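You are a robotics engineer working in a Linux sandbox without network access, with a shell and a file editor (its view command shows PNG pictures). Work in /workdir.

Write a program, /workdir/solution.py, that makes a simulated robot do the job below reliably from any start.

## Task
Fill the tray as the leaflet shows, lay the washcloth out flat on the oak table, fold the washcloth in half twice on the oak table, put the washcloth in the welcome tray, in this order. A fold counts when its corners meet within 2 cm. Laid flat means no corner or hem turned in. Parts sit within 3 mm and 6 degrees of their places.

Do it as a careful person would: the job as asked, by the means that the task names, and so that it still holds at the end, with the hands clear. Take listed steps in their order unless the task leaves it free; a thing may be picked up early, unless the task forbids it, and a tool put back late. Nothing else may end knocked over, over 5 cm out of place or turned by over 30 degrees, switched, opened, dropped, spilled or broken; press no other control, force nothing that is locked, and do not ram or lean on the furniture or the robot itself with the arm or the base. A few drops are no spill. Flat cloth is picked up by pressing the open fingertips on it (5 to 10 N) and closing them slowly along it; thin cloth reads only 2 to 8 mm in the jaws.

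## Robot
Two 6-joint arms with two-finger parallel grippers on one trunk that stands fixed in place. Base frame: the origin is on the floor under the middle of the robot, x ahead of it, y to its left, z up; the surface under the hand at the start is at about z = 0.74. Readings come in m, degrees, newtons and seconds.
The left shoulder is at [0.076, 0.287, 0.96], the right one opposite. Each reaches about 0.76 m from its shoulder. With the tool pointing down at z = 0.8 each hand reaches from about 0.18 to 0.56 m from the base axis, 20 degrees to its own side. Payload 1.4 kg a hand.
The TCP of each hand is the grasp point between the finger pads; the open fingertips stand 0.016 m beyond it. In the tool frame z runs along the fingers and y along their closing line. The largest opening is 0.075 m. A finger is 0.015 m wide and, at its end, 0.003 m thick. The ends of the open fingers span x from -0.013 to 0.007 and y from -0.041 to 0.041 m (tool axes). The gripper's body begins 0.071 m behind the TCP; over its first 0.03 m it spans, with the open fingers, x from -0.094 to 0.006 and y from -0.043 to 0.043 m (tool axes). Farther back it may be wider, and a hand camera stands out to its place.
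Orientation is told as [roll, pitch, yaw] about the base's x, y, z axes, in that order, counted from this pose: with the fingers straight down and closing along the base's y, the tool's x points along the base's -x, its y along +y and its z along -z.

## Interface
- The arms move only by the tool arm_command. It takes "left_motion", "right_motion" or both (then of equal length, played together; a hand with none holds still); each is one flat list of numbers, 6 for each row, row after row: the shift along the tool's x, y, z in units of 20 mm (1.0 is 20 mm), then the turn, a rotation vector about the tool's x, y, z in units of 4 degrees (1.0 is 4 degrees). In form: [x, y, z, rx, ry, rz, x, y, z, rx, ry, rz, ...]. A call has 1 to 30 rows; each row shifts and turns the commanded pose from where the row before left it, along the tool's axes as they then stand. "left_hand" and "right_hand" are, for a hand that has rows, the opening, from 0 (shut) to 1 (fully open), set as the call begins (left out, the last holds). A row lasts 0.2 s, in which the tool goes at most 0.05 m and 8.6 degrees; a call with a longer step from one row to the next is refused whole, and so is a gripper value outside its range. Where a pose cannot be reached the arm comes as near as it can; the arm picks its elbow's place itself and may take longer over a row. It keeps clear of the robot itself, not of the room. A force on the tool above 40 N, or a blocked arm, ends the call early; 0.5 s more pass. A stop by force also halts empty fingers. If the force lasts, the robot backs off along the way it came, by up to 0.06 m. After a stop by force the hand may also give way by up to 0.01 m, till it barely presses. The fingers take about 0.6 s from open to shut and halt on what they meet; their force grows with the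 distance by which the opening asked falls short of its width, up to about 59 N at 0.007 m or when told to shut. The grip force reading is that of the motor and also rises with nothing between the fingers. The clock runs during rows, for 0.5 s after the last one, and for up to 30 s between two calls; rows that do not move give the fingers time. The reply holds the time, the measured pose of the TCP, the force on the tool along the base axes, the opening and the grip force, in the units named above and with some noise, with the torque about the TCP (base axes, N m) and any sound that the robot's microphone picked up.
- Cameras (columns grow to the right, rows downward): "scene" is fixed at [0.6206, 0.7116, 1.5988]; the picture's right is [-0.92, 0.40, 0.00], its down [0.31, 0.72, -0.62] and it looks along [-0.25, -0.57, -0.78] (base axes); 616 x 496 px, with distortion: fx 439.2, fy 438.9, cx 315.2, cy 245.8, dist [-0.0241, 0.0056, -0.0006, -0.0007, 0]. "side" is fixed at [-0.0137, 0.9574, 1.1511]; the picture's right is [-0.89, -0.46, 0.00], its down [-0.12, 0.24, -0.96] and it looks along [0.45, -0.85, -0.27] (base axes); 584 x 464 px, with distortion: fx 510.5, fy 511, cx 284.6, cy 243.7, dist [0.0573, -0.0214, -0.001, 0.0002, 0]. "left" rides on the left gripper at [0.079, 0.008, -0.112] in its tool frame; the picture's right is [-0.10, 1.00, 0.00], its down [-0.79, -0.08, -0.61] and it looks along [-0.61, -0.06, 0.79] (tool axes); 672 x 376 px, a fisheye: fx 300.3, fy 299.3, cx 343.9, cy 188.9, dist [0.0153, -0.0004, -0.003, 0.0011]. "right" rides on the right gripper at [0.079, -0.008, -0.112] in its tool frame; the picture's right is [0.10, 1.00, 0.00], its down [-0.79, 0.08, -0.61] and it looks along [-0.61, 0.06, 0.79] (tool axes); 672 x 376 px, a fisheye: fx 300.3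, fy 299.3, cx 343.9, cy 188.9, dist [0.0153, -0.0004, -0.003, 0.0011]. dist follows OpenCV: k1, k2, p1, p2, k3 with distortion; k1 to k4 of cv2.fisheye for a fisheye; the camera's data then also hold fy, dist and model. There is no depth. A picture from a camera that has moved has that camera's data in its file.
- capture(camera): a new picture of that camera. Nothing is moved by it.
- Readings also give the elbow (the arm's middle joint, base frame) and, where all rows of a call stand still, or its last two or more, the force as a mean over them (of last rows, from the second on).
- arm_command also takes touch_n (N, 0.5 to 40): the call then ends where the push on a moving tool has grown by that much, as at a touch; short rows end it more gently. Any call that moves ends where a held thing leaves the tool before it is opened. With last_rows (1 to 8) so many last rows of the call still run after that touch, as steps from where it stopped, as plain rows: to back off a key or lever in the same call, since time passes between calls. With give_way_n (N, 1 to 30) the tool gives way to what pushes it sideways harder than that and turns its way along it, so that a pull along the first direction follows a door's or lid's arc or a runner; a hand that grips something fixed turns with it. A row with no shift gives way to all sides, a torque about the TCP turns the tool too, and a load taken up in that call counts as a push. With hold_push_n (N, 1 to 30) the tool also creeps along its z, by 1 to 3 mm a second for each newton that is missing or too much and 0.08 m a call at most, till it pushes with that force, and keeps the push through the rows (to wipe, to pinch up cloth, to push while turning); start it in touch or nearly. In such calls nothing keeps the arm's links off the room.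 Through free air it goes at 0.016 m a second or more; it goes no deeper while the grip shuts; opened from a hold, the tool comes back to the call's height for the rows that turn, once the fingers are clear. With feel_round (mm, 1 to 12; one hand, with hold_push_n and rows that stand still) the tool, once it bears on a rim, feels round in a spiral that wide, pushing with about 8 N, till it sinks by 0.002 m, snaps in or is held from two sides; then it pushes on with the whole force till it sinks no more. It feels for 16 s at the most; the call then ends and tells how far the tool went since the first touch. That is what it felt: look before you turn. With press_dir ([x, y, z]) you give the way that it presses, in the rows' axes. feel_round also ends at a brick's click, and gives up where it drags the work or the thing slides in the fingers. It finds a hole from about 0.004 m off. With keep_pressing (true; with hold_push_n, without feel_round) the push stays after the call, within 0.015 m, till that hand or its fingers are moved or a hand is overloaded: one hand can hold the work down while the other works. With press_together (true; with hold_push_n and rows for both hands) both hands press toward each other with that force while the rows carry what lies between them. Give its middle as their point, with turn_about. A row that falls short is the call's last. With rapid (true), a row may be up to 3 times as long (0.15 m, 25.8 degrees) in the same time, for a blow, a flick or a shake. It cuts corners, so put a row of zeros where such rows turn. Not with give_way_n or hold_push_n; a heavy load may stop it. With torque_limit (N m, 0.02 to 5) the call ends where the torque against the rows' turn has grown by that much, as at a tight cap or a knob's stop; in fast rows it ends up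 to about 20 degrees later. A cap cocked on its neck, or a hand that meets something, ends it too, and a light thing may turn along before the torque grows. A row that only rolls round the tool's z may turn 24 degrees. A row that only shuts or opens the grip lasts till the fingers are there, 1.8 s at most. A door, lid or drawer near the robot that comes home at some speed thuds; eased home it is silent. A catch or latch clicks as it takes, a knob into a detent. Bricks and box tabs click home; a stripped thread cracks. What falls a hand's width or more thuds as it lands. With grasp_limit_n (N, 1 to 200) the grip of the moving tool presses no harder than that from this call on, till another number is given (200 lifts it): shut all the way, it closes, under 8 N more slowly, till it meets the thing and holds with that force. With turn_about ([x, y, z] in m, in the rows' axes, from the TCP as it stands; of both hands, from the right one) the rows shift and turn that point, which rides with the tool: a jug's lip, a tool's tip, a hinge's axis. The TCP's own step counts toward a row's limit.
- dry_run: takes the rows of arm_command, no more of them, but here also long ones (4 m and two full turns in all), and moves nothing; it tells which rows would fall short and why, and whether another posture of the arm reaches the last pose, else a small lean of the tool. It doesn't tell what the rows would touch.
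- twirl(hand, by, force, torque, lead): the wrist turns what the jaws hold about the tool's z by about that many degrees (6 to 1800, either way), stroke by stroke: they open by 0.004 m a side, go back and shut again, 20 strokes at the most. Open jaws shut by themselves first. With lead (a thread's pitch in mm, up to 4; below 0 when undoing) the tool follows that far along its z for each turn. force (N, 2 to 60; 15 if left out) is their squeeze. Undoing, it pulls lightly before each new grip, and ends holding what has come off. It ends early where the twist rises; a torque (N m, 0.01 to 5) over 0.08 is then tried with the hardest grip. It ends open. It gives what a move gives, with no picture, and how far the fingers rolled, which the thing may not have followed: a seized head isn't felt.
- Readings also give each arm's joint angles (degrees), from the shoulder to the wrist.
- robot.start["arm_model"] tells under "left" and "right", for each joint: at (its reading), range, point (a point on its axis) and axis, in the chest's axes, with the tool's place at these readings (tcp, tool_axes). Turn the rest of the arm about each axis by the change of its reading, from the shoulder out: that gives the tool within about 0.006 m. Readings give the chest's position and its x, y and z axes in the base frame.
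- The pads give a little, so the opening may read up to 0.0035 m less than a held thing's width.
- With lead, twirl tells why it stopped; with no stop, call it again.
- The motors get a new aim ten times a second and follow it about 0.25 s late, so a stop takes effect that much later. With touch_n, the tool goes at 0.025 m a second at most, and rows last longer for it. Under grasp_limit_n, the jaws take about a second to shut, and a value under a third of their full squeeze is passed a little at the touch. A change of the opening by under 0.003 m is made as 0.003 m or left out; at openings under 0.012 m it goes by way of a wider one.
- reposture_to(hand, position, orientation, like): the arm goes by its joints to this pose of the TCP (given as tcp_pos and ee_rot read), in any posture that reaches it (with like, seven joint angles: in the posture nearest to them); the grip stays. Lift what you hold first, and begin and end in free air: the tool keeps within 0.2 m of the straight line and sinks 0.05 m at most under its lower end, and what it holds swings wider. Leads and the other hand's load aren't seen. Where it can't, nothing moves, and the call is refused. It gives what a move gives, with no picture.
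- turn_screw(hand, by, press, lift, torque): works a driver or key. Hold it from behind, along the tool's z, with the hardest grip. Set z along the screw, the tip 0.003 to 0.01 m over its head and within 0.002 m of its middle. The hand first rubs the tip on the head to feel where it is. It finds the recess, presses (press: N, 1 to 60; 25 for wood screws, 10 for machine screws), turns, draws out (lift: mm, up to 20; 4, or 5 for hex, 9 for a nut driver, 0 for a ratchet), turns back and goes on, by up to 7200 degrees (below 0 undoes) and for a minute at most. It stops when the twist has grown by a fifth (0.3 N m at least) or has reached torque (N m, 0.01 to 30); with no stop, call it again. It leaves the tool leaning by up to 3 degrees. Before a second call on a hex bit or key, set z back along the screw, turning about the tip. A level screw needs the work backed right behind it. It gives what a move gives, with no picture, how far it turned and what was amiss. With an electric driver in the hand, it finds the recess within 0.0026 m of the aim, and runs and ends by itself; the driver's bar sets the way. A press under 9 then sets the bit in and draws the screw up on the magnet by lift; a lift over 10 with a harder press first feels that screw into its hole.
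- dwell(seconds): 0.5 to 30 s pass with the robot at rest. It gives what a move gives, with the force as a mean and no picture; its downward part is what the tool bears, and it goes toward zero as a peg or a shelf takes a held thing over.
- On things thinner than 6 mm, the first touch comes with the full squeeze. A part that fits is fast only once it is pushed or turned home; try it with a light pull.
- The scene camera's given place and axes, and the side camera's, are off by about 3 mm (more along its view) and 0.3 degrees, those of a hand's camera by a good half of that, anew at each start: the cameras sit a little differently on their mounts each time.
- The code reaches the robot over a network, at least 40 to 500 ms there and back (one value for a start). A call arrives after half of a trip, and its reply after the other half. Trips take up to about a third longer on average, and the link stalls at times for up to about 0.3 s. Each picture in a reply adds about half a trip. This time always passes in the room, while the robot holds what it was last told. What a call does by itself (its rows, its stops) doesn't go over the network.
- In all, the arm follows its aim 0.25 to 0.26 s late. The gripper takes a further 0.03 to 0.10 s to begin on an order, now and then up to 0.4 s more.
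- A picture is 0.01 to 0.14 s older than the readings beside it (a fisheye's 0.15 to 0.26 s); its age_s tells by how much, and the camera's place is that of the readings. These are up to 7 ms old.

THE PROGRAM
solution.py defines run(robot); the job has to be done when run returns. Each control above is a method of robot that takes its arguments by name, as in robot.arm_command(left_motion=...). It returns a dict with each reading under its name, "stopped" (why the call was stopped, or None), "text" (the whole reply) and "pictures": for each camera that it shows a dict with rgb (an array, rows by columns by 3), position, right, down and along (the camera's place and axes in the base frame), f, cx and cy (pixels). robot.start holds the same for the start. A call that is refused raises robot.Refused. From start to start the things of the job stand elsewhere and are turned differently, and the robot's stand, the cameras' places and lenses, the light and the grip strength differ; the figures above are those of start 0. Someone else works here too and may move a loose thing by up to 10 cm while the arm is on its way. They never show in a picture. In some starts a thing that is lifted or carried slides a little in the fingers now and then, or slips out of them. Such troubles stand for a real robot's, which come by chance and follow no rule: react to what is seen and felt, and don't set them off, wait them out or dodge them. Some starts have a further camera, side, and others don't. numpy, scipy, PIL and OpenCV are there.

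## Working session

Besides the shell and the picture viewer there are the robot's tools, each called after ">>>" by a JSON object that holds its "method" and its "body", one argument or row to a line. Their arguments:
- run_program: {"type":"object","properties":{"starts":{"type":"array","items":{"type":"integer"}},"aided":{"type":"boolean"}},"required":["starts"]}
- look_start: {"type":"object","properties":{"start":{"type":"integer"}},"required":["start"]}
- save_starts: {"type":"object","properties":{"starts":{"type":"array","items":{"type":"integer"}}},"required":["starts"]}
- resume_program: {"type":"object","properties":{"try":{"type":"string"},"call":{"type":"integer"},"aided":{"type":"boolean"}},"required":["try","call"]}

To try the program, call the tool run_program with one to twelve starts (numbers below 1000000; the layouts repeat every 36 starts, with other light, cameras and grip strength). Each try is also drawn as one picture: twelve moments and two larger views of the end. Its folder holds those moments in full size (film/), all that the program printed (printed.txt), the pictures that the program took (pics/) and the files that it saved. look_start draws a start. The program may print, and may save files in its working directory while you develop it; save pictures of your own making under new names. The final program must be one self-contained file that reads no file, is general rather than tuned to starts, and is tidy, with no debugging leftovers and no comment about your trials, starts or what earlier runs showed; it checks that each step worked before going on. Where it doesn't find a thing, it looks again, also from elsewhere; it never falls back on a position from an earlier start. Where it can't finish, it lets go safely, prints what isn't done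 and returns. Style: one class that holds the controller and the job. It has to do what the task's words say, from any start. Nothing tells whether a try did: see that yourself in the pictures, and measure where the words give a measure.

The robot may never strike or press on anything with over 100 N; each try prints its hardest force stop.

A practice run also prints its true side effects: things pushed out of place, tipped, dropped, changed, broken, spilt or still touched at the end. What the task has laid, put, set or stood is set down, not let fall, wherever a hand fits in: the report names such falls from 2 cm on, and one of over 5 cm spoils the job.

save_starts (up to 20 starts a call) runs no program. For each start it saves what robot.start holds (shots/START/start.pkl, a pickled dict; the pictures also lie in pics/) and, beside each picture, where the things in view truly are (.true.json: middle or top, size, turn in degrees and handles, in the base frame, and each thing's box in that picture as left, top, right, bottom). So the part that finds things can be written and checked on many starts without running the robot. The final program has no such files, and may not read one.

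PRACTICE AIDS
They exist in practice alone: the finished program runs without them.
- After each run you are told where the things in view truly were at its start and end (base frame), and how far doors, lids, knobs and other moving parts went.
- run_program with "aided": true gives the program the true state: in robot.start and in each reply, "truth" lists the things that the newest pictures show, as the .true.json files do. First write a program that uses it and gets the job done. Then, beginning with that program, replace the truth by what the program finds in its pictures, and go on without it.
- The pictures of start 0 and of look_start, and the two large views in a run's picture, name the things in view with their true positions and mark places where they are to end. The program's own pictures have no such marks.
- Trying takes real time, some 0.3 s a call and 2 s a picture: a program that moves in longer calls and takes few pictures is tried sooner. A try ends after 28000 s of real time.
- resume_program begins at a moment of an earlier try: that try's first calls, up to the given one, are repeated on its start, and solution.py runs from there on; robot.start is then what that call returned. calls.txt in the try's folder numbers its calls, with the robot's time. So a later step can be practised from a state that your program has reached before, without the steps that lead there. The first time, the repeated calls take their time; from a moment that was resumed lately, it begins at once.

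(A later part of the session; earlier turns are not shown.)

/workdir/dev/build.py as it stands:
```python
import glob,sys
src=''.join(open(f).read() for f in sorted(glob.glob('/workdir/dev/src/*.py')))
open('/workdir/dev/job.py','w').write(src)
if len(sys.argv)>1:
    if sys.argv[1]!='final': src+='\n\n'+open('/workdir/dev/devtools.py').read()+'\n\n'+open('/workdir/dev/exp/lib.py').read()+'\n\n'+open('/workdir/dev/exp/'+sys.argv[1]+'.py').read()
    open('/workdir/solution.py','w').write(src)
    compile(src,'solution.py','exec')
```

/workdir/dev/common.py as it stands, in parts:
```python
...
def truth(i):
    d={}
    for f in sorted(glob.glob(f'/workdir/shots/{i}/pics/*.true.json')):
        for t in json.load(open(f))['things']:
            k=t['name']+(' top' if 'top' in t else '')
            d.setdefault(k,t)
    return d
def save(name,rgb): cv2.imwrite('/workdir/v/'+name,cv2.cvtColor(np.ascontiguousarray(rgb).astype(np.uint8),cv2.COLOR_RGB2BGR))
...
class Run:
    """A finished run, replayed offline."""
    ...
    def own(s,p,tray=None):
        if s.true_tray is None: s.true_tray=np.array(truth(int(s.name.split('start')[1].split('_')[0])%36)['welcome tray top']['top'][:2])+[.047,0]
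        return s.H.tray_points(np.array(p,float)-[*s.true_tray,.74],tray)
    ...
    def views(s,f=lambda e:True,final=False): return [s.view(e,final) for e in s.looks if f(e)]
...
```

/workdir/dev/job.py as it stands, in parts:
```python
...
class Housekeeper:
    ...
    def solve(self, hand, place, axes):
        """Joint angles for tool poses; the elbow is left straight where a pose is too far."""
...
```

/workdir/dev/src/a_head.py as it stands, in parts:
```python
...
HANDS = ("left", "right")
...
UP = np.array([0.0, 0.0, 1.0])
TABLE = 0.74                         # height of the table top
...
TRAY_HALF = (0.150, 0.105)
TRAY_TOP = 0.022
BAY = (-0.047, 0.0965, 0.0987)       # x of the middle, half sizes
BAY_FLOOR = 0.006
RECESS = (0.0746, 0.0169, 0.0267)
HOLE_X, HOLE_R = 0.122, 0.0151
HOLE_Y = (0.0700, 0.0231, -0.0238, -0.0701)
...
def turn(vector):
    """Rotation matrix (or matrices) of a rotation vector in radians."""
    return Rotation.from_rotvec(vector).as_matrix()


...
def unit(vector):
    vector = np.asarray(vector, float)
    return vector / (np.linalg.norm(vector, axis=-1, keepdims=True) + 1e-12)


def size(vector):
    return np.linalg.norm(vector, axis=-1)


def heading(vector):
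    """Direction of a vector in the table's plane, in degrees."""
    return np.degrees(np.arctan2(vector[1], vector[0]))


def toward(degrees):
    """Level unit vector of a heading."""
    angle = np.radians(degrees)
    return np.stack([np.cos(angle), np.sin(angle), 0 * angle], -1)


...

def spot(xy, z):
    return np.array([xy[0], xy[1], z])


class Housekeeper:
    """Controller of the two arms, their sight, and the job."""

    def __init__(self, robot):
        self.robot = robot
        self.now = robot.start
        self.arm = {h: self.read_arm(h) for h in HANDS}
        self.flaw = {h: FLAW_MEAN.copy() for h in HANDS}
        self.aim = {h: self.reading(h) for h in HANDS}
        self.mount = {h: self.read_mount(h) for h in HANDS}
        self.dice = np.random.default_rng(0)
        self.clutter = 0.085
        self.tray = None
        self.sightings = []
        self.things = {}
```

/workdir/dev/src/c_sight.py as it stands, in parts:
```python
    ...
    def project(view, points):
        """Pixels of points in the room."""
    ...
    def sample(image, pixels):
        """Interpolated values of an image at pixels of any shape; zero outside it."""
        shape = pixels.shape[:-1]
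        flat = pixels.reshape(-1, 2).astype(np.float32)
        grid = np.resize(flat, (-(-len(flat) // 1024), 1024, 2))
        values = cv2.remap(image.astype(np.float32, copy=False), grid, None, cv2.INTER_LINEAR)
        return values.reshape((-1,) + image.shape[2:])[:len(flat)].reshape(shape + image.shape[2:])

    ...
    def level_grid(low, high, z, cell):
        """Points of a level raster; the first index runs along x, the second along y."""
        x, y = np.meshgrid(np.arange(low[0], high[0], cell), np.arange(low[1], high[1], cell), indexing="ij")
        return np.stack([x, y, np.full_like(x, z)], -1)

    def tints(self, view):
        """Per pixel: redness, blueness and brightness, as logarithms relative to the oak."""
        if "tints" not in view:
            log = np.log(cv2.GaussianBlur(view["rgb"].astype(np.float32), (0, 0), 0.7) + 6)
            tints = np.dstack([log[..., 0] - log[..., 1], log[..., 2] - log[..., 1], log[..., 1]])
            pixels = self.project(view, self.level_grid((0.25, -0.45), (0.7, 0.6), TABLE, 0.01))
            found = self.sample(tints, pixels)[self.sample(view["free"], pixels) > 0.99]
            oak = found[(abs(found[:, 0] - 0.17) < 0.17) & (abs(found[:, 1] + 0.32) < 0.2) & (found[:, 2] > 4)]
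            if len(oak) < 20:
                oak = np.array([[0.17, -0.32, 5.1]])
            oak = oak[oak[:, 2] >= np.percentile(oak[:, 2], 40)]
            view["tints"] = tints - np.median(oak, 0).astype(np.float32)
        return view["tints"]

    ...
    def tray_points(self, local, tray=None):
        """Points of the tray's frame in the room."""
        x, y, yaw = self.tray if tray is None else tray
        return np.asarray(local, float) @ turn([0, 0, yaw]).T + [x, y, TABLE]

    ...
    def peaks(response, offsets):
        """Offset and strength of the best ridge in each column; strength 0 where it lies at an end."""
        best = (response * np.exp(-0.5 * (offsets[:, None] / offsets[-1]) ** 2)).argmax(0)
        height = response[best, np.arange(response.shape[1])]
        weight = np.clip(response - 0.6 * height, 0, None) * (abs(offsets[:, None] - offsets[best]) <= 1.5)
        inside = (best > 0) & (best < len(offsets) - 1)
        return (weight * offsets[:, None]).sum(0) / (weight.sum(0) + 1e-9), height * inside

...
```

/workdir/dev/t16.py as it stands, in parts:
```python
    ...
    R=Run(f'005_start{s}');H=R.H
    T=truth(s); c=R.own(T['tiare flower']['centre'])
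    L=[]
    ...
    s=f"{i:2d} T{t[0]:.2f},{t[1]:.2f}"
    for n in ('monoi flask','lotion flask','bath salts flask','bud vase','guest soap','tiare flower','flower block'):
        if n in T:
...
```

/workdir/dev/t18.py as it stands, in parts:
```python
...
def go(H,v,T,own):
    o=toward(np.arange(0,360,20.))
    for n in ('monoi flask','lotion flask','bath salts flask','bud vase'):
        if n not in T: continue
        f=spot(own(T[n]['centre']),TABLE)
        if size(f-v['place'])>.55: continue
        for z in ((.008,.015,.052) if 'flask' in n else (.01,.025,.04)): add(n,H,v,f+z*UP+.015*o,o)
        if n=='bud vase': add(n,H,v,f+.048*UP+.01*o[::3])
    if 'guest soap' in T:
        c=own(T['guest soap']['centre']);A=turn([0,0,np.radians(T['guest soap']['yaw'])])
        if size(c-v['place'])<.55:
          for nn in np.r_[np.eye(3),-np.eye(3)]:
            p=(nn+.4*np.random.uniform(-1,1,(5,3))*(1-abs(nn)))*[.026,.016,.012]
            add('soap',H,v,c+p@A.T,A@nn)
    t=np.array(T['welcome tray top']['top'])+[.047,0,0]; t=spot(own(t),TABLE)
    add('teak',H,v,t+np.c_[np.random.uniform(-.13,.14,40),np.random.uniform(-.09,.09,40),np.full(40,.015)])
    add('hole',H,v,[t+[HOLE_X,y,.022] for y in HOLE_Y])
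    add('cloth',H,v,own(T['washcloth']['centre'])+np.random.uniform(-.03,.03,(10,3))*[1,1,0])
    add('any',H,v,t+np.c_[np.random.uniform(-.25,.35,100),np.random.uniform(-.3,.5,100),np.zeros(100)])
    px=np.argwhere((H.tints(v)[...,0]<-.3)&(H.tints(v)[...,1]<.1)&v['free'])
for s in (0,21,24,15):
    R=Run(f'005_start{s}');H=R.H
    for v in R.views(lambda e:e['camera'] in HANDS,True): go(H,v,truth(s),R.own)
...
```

View /workdir/v/a.png

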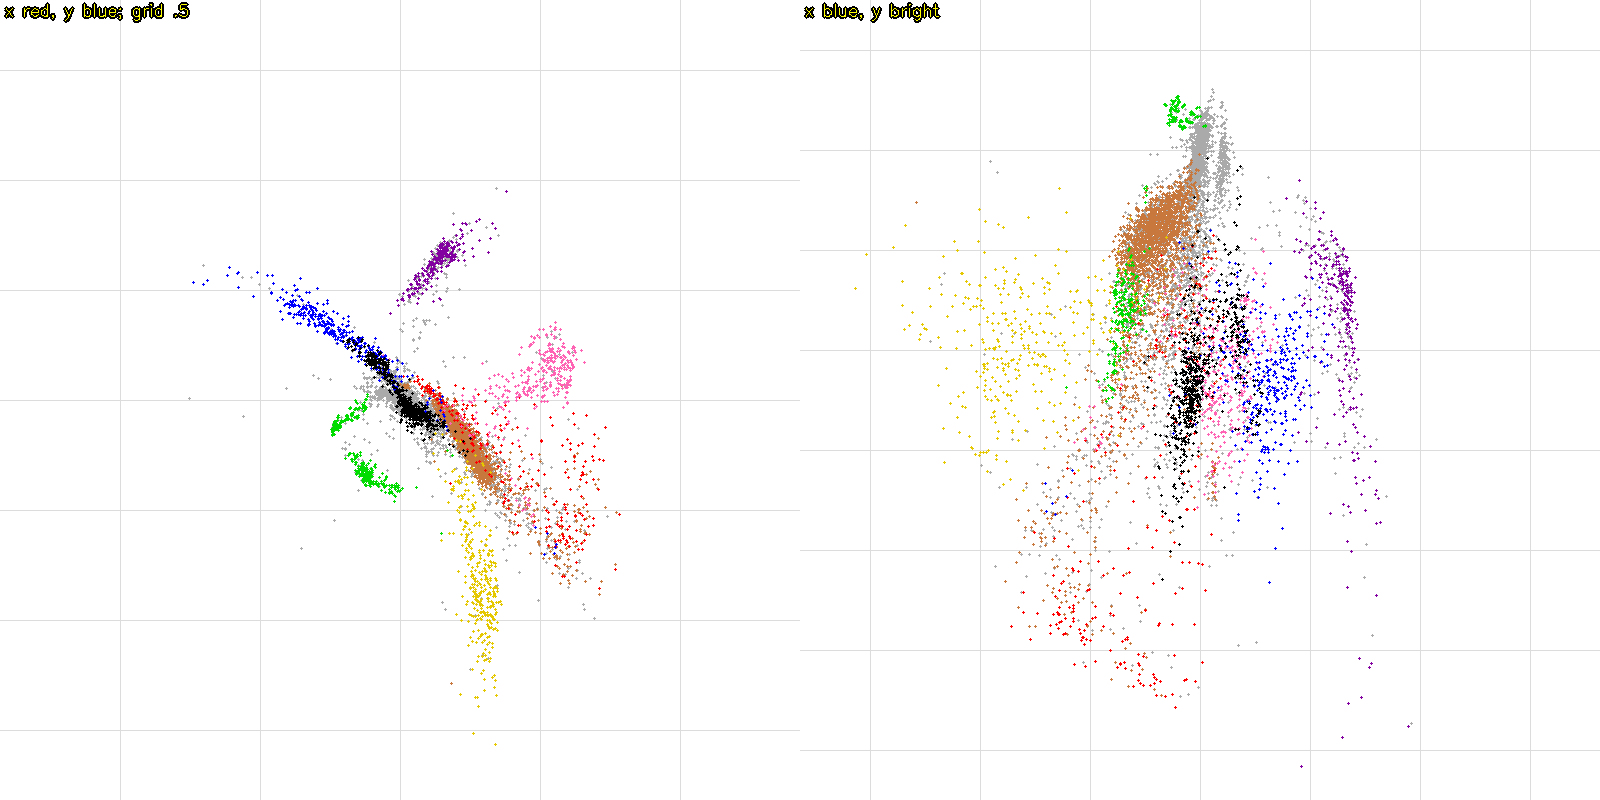

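```bash
cd /workdir/dev; python3 - <<'E'
s=open('src/a_head.py').read()
s=s.replace('''def spot(xy, z):
    return np.array([xy[0], xy[1], z])
''','''def spot(xy, z):
    return np.array([xy[0], xy[1], z])


def ramp(value, low, high):
    return np.clip((value - low) / (high - low), 0, 1)


def shape(profile, balls, square=False, crown=None):
    """A mesh of stacked rings from rows (z, half length, half width, tinted up to the next row), all in mm.

    balls cover the part; crown is the radius and the heights of an untinted head that may hide the rest.
    """
    rows = np.concatenate([np.linspace(a, [*b[:3], a[3]], int(size(np.subtract(a, b)[:3]) / 6) + 1, endpoint=False)
                           for a, b in zip(profile, profile[1:])] + [profile[-1:]])
    circle = toward(np.arange(32) * 11.25)
    ring = np.clip(circle * 2 ** 0.5, -1, 1) if square else circle
    mesh = ring * rows[:, None, [1, 2, 0]] + rows[:, :1, None] * UP
    head = None if crown is None else np.concatenate([circle * crown[0] + z * UP for z in crown[1:]]) / 1000
    return dict(mesh=mesh / 1000, tinted=rows[:-1, 3] > 0, balls=np.array(balls) / 1000, crown=head, square=square)


FLASK = shape([(0, 0, 0, 1), (0, 12.5, 12.5, 1), (3, 15, 15, 1), (22, 15, 15, 0), (47, 15, 15, 1), (56, 15, 15, 1),
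               (61, 12.8, 12.8, 1), (64, 9.5, 9.5, 0)],
              [(0, 0, 12, 15), (0, 0, 30, 15), (0, 0, 48, 15), (0, 0, 69, 10)], crown=(9.5, 64, 78))
VASE = shape([(0, 0, 0, 1), (0, 12.5, 12.5, 1), (3, 15, 15, 1), (48, 15, 15, 1), (48, 0, 0, 1)],
             [(0, 0, 12, 15), (0, 0, 34, 15)])
FLOWER = shape([(0, 0, 0, 1), (0, 2.5, 2.5, 1), (51, 2.5, 2.5, 1), (54, 5.5, 5.5, 1), (62, 5.5, 5.5, 0)],
               [(0, 0, 5, 4), (0, 0, 20, 4), (0, 0, 35, 4), (0, 0, 60, 20)], crown=(18, 62, 66))
SOAP = shape([(0, 0, 0, 1), (0, 23.5, 13.5, 1), (2.5, 25.7, 15.7, 1), (21.5, 25.7, 15.7, 1), (24, 23.5, 13.5, 1), (24, 0, 0, 1)],
             [(-11, 0, 8, 18), (11, 0, 8, 18)], square=True)
BLOCK = shape([(0, 0, 0, 1), (0, 22, 22, 1), (28, 22, 22, 1), (28, 0, 0, 1)],
              [(x, y, 14, 14) for x in (-10, 10) for y in (-10, 10)], square=True)

# Each part with the mix of redness, blueness and brightness that sets it off, and its seat in the tray.
PARTS = {
    "yellow flask": dict(FLASK, mix=(-0.5, -1, 0), seat=(HOLE_X, HOLE_Y[0], BAY_FLOOR)),
    "pink flask": dict(FLASK, mix=(1, 1, 0), seat=(HOLE_X, HOLE_Y[1], BAY_FLOOR)),
    "blue flask": dict(FLASK, mix=(-1, 0.6, -0.2), seat=(HOLE_X, HOLE_Y[2], BAY_FLOOR)),
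    "vase": dict(VASE, mix=(-0.8, 0, -0.6), seat=(HOLE_X, HOLE_Y[3], BAY_FLOOR)),
    "flower": dict(FLOWER, mix=(-1, -0.4, 0), seat=(HOLE_X, HOLE_Y[3], BAY_FLOOR + 0.004)),
    "soap": dict(SOAP, mix=(-1.5, -1, 0), seat=(RECESS[0], 0, 0.012)),
    "block": dict(BLOCK, mix=None),
}
''')
open('src/a_head.py','w').write(s)
s=open('src/c_sight.py').read()
s=s.replace('''            if len(oak) < 20:
                oak = np.array([[0.17, -0.32, 5.1]])
            oak = oak[oak[:, 2] >= np.percentile(oak[:, 2], 40)]
            view["tints"] = tints - np.median(oak, 0).astype(np.float32)
''','''            known = self.oak.setdefault(view["camera"], [])
            if len(oak) > 100:
                known.append(np.median(oak[oak[:, 2] >= np.percentile(oak[:, 2], 40)], 0))
            view["tints"] = tints - np.median(known or [(0.17, -0.3, 5.2)], 0).astype(np.float32)
''')
open('src/c_sight.py','w').write(s)
s=open('src/a_head.py').read()
s=s.replace("        self.things = {}\n","        self.things = {}\n        self.oak = {}\n")
open('src/a_head.py','w').write(s)
E
cat > src/f_find.py <<'E'

    # ------------------------------------------------------------------ finding the parts

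    def likeness(self, view, name):
        """Per pixel, from 0 to 1: how much it has the colour of a thing."""
        known = view.setdefault("likeness", {})
        if name not in known:
            red, blue, bright = np.moveaxis(self.tints(view), -1, 0)
            off_wood = red + blue
            if name == "yellow flask":
                like = ramp(-off_wood, 0.12, 0.3) * ramp(red, 0.05, 0.15)
            elif name == "pink flask":
                like = ramp(off_wood, 0.18, 0.38) * ramp(red - blue, 0, 0.15) * ramp(blue, -0.25, -0.1)
            elif name == "blue flask":
                like = ramp(blue - red, 0.25, 0.45) * ramp(off_wood, 0.35, 0.25) * ramp(bright, -0.1, -0.4)
            elif name == "soap":
                like = ramp(-off_wood, 0.07, 0.18) * ramp(red, 0.08, 0)
            elif name == "flower":
                like = ramp(-off_wood, 0.15, 0.35) * ramp(red, -0.05, -0.2)
            elif name == "cloth":
                like = ramp(off_wood, 0.3, 0.5) * ramp(blue - red, 0.05, 0.2) * ramp(blue, 0.25, 0.4)
            elif name == "vase":
                around = cv2.morphologyEx(bright, cv2.MORPH_CLOSE, np.ones((91, 91), np.uint8))
                like = ramp(around - bright, 0.35, 0.7) * ramp(red, 0.25, 0.15) * ramp(abs(off_wood), 0.3, 0.2) * ramp(blue - red, 0.55, 0.4)
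            else:
                like = ramp(abs(off_wood), 0.25, 0.15) * ramp(abs(red), 0.3, 0.2)
            known[name] = np.float32(like)
        return known[name]

    def pinholes(self, view):
        """Per pixel, from 0 to 1: how much it is a small dark hole in a lighter face."""
        if "pinholes" not in view:
            bright = np.ascontiguousarray(self.tints(view)[..., 2])
            lines = [np.ones((1, 15)), np.ones((15, 1)), np.eye(11), np.eye(11)[::-1]]
            around = np.min([cv2.morphologyEx(bright, cv2.MORPH_CLOSE, np.uint8(line)) for line in lines], 0)
            view["pinholes"] = cv2.dilate(np.float32(ramp(around - bright, 0.15, 0.6)), np.ones((5, 5), np.uint8))
        return view["pinholes"]

    def outline(self, view, name, place, axes):
        """Where a part's tinted surface ends in a picture: points, outward normals and lengths; and its facets."""
        part = PARTS[name]
        points = place + part["mesh"] @ axes.T
        pixels = self.project(view, points)
        after, beside = np.roll(points, -1, 1), np.roll(pixels, -1, 1)
        one, two = beside[1:] - pixels[:-1], pixels[1:] - beside[:-1]
        area = (one[..., 1] * two[..., 0] - one[..., 0] * two[..., 1]) / 2
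        shown = np.int8((area > 0) & part["tinted"][:, None])
        rings, sides = np.diff(np.pad(shown, ((1, 1), (0, 0))), axis=0), np.roll(shown, 1, 1) - shown
        middles = np.concatenate([((points + after) / 2)[rings != 0], ((points[:-1] + points[1:]) / 2)[sides != 0]])
        along = np.concatenate([((beside - pixels) * rings[..., None])[rings != 0],
                                ((pixels[1:] - pixels[:-1]) * sides[..., None])[sides != 0]])
        facets = ((points[:-1] + after[1:]) / 2)[shown > 0]
        lengths, areas = size(along), area[shown > 0]
        if part["crown"] is not None and (view["place"] - place) @ axes[:, 2] > part["crown"][0, 2]:
            cover = np.zeros(view["free"].shape, np.float32)
            cv2.fillConvexPoly(cover, cv2.convexHull(np.int32(self.project(view, place + part["crown"] @ axes.T))), 1)
            lengths = lengths * (1 - self.sample(cover, self.project(view, middles)))
            areas = areas * (1 - self.sample(cover, self.project(view, facets)))
        return middles, unit(along[:, ::-1] * [-1, 1]), lengths * self.in_sight(view, middles), facets, areas * self.in_sight(view, facets)

    def in_sight(self, view, points):
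        """Which points are in a picture's free pixels and not behind the tray."""
        if "open" not in view:
            view["open"] = np.float32(view["free"])
        rays = view["place"] - points
        rise = (TABLE + TRAY_TOP - points[:, 2:]) / np.maximum(rays[:, 2:], 1e-3)
        local = (points + rise * rays - self.tray_points([0, 0, 0])) @ turn([0, 0, self.tray[2]])
        over_tray = (abs(local[:, :2]) < TRAY_HALF).all(1) & ~(abs(local[:, :2] - (BAY[0], 0)) < BAY[1:]).all(1)
        return (self.sample(view["open"], self.project(view, points)) > 0.99) & ~(over_tray & (rise[:, 0] > 0))

    def steps(self, view, name, pixels, normals, reach):
        """How far along the normals a part's edge lies from these pixels, and how clear it is."""
        if "smooth" not in view:
            view["smooth"] = cv2.GaussianBlur(view["rgb"].astype(np.float32), (0, 0), 0.7)
        offsets = np.linspace(-reach, reach, 25)
        half = max(0.75, reach / 6)
        inner, outer = (pixels + (offsets + shift)[:, None, None] * normals for shift in (-half, half))
        colours = [self.sample(view["smooth"], side) for side in (inner, outer)]
        response = size(colours[0] - colours[1]) / (size(colours[0] + colours[1]).mean(0) / 2 + 20)
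        mix = PARTS[name]["mix"]
        if mix is not None:
            fall = (self.sample(self.tints(view), inner) - self.sample(self.tints(view), outer)) @ np.float32(mix)
            response = np.sqrt(response * np.clip(fall, 0, None))
            if reach > 3:
                response *= 0.2 + 0.8 * self.sample(self.likeness(view, name), inner - 1.5 * normals)
        return self.peaks(response, offsets)

    def fit_part(self, views, name, place, axes, leeway, reaches=(10, 6, 4, 2.5, 2)):
        """The pose near a guess at which a part's outline matches the pictures, and how well it does (0 to 1).

        leeway holds, as columns, the shifts and turns by which the guess may be off.
        """
        pivot = PARTS[name]["balls"][:, :3].mean(0)
        middle, first, moved = place + axes @ pivot, axes, np.zeros(leeway.shape[1])
        for reach in reaches:
            effects, misses, weights, totals = [], [], [], []
            for view in views:
                points, normals, lengths = self.outline(view, name, place, axes)[:3]
                if lengths.sum() < 20:
                    continue
                shifts = leeway[:3].T[:, None] + np.cross(leeway[3:].T[:, None], points - place - axes @ pivot)
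                pixels = self.project(view, points)
                miss, strength = self.steps(view, name, pixels, normals, reach)
                effects.append(((self.project(view, points + 0.01 * shifts) - pixels) * normals).sum(-1).T / 0.01)
                misses.append(miss)
                weights.append(np.minimum(lengths, 8) * ramp(strength, 0.02, 0.08))
                totals.append(np.minimum(lengths, 8).sum())
            if not effects:
                return place, axes, 0.0
            effect, miss, weight = (np.concatenate(rows) for rows in (effects, misses, weights))
            trust = weight
            for _ in range(4):
                change = np.linalg.solve(effect.T @ (effect * trust[:, None] / 8) + np.eye(len(moved)), effect.T @ (trust * miss / 8) - moved)
                rest = miss - effect @ change
                trust = weight / (1 + (3 * rest / reach) ** 2)
            moved += change
            axes = turn(leeway[3:] @ moved) @ first
            place = middle + leeway[:3] @ moved - axes @ pivot
        filled = []
        for view in views:
            facets, areas = self.outline(view, name, place, axes)[3:]
            filled.append((areas @ self.sample(self.likeness(view, name), self.project(view, facets)), areas.sum()))
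        filled = np.sum(filled, 0)
        return place, axes, float(weight @ ramp(abs(rest), 1.6, 0.8) / sum(totals) * ramp(filled[0] / (filled[1] + 1e-9), 0.1, 0.6))

    @staticmethod
    def resting(name, axes, shift=0.01, settle=0.0):
        """The leeway of a part that rests on a level face; settle lets it sink, rise and lean."""
        spins = PARTS[name]["square"] or abs(axes[2, 2]) < 0.9
        return np.diag([shift, shift, 0.0007 + settle, 0.005 + 15 * settle, 0.005 + 15 * settle, 0.3 * spins + 1e-6])

    def floor(self, xy):
        """Height of the table, the tray's top or the bay's floor at a spot."""
        local = (spot(xy, TABLE) - self.tray_points([0, 0, 0])) @ turn([0, 0, self.tray[2]])
        if (abs(local[:2] - (BAY[0], 0)) < BAY[1:]).all():
            return TABLE + BAY_FLOOR
        return TABLE + TRAY_TOP * (abs(local[:2]) < TRAY_HALF).all()

    @staticmethod
    def attitudes(name, fallen):
        """The axes with which a part may rest."""
        upright = [turn(np.radians(yaw) * UP) for yaw in (range(0, 90 if name == "block" else 180, 22) if PARTS[name]["square"] else [0])]
        if name == "soap":
            return upright + [axes @ turn([np.pi / 2, 0, 0]) for axes in upright * fallen]
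        lean = turn([0, np.radians(75 if name == "flower" else 90), 0])
        lies = name == "flower" or fallen and name != "block"
        return upright + [turn(np.radians(yaw) * UP) @ lean for yaw in range(0, 360 * lies, 15 if name == "flower" else 30)]

    def candidates(self, views, name, count=3):
        """Spots on the table at which the pictures agree in showing the colour of a part."""
        cell = 0.005
        heights = {"vase": (0.022, 0.036), "flower": (0.012,), "soap": (0.016,), "block": (0.028,)}.get(name, (0.012, 0.053))
        grid = self.level_grid((0.15, -0.6), (0.82, 0.42), TABLE, cell)
        votes, seen = np.zeros((2, len(heights)) + grid.shape[:2])
        for view, (k, height) in itertools.product(views, enumerate(heights)):
            pixels = self.project(view, grid + height * UP)
            like = self.pinholes(view) if name == "block" else self.likeness(view, name)
            weight = (self.sample(view["free"], pixels) > 0.99) * np.minimum(1, 0.35 / size(grid - view["place"])) ** 2
            found = self.sample(cv2.GaussianBlur(like, (0, 0), 1.5), pixels)
            if name != "block":
                found = ndimage.gaussian_filter(found, 0.8) - ndimage.uniform_filter(found, 17)
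            votes[k] += weight * found
            seen[k] += weight
        score = (votes / (seen + 0.15)).mean(0)
        spots = []
        for _ in range(count):
            best = grid.reshape(-1, 3)[score.argmax()]
            if score.max() > 0.04:
                spots.append(best)
            score[size(grid - best) < 0.04] = 0
        return spots

    def find(self, views, name, fallen=False):
        """The best pose of a part in these pictures with its match; None if nothing is like it."""
        part, found = PARTS[name], []
        for guess in self.candidates(views, name, 6 if name in ("vase", "block") else 3):
            showing = [view for view in views if self.in_sight(view, guess + np.array([[0, 0, 0.03]]))[0]]
            showing = sorted(showing, key=lambda view: size(view["place"] - guess))[:4]
            trials = []
            for axes in self.attitudes(name, fallen):
                mesh = part["mesh"] @ axes.T
                tinted = mesh[:-1][part["tinted"]].mean((0, 1))
                place = spot(guess - tinted, self.floor(guess) - mesh[..., 2].min())
                trials.append(self.fit_part(showing[:2], name, place, axes, self.resting(name, axes), (14, 8, 4)))
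            for place, axes, _ in sorted(trials, key=lambda trial: -trial[2])[:2]:
                place, axes, match = self.fit_part(showing, name, place, axes, self.resting(name, axes), (6, 4, 2.5, 2))
                if name in ("vase", "block") and axes[2, 2] > 0.9 and showing:
                    top = place + axes @ part["mesh"][-1, :1].T[:, 0]
                    match *= 0.3 + 0.7 * np.mean([self.sample(self.pinholes(view), self.project(view, top[None]))[0] for view in showing])
                found.append((place, axes, match))
        return max(found, key=lambda trial: trial[2], default=None)
E
python3 build.py
cat > t19.py <<'E'
from common import *; from job import *
import time,sys
NAMES={'yellow flask':'monoi flask','pink flask':'lotion flask','blue flask':'bath salts flask','vase':'bud vase','flower':'tiare flower','soap':'guest soap','block':'flower block'}
HALF={'vase':.024,'flower':.0335,'soap':.012,'block':.014}
def draw(H,v,name,place,axes,k=None,S=220):
    pts,nor,L=H.outline(v,name,place,axes)[:3]
    c=place+axes[:,2]*HALF.get(name,.039); p=H.project(v,c); k=k or size(c-v['place'])/.3*2
    im=cv2.warpAffine((255*(v['rgb']/255.)**.7).astype(np.uint8),np.array([[-k,0,S/2+k*p[0]],[0,-k,S/2+k*p[1]]]),(S,S),flags=cv2.INTER_CUBIC)
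    for q,n,l in zip(H.project(v,pts),nor,L):
        if l>0:
            a=S/2+k*(p-q); cv2.line(im,tuple(np.int32(a*16)),tuple(np.int32((a-n*3)*16)),(0,255,255),1,cv2.LINE_AA,4)
    return im
if __name__=='__main__':
  ims=[]
  for s in (0,21,24,15):
    R=Run(f'005_start{s}');H=R.H;T=truth(s)
    V=R.views(lambda e:e['camera'] in HANDS and e['tag'] in sys.argv[1].split(','),True)
    for v in V: H.tints(v)
    for n,tn in NAMES.items():
        t=time.time(); f=H.find(V,n)
        if f is None: print(s,n,None); ims.append(np.zeros((220,220,3),np.uint8)); continue
        c=f[0]+f[1][:,2]*HALF.get(n,.039)
        print(s,n,'match %.2f'%f[2],'err',((c-R.own(T[tn]['centre']))*1000).round(1) if tn in T else c,'yaw %.0f %s'%(heading(f[1][:,2] if n=='flower' else f[1][:,0]),T.get(tn,{}).get('yaw')),'%.1fs'%(time.time()-t))
        v=min([v for v in V if H.in_sight(v,c[None])[0]] or V,key=lambda v:size(v['place']-c))
        ims.append(draw(H,v,n,*f[:2]))
  save('a.png',grid(ims,7))
E
python3 t19.py cal,parts
```

```text
0 yellow flask match 0.77 err [-0.1  1.8  1.3] yaw -0 -104.0 0.4s
0 pink flask match 0.78 err [0.4 1.  0.6] yaw 0 59.0 0.3s
0 blue flask match 0.72 err [-0.1  0.8  1.1] yaw 0 75.0 0.4s
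0 vase match 0.71 err [ 0.3 -0.8 -0.1] yaw -0 -142.0 0.6s
0 flower match 0.94 err [ 1.   1.1 -0. ] yaw 44 138.0 1.0s
0 soap match 0.96 err [-0.6 -0.1 -0.1] yaw 19 -160.0 0.4s
0 block match 0.11 err [ -69.7 -172.6   21.2] yaw 89 -90.0 0.5s
21 yellow flask match 0.71 err [ 1.2 -1.6  0.6] yaw 0 60.0 0.2s
21 pink flask match 0.59 err [-0.5  0.8  0.5] yaw 0 129.0 0.2s
21 blue flask match 0.68 err [ 1.2 -0.2  0.1] yaw -0 -20.0 0.2s
21 vase match 0.73 err [-0.5  0.3 -0.6] yaw 0 -80.0 0.4s
21 flower match 0.27 err [196.4 -89.2   0.1] yaw -144 0.0 0.8s
21 soap match 0.97 err [0.5 0.5 0.1] yaw -178 2.0 0.5s
21 block match 0.16 err [-114.5  140.2    0.1] yaw 46 -72.0 0.5s
24 yellow flask match 0.74 err [-0.   0.3  0.9] yaw -0 -62.0 0.3s
24 pink flask match 0.85 err [-0.3  0.1  1.2] yaw 0 -155.0 0.3s
24 blue flask match 0.71 err [ 0.8 -0.7  0.2] yaw -0 -103.0 0.3s
24 vase match 0.25 err [ 60.9 -11.6  -0. ] yaw 0 -141.0 0.6s
24 flower match 0.97 err [-0.   0.  -0.3] yaw 58 152.0 1.1s
24 soap match 0.84 err [ 0.2  1.5 -0.1] yaw 167 167.0 0.4s
24 block match 0.65 err [0.669 0.056 0.753] yaw 91 None 0.7s
15 yellow flask match 0.74 err [ 0.3 -0.4  0.5] yaw 0 -83.0 0.3s
15 pink flask match 0.70 err [0.2 0.4 1.3] yaw 0 80.0 0.3s
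15 blue flask match 0.76 err [-0.1  0.8  0.9] yaw 0 75.0 0.3s
15 vase match 0.89 err [ 0.6  2.  -0.8] yaw 0 44.0 0.3s
15 flower match 0.96 err [ 1.4 -0.1 -0.8] yaw 53 148.0 0.8s
15 soap match 0.82 err [ 0.3 -0.8 -0.9] yaw 23 24.0 0.4s
15 block match 0.57 err [-0.8 -0.1  0.3] yaw 91 -90.0 0.4s
```

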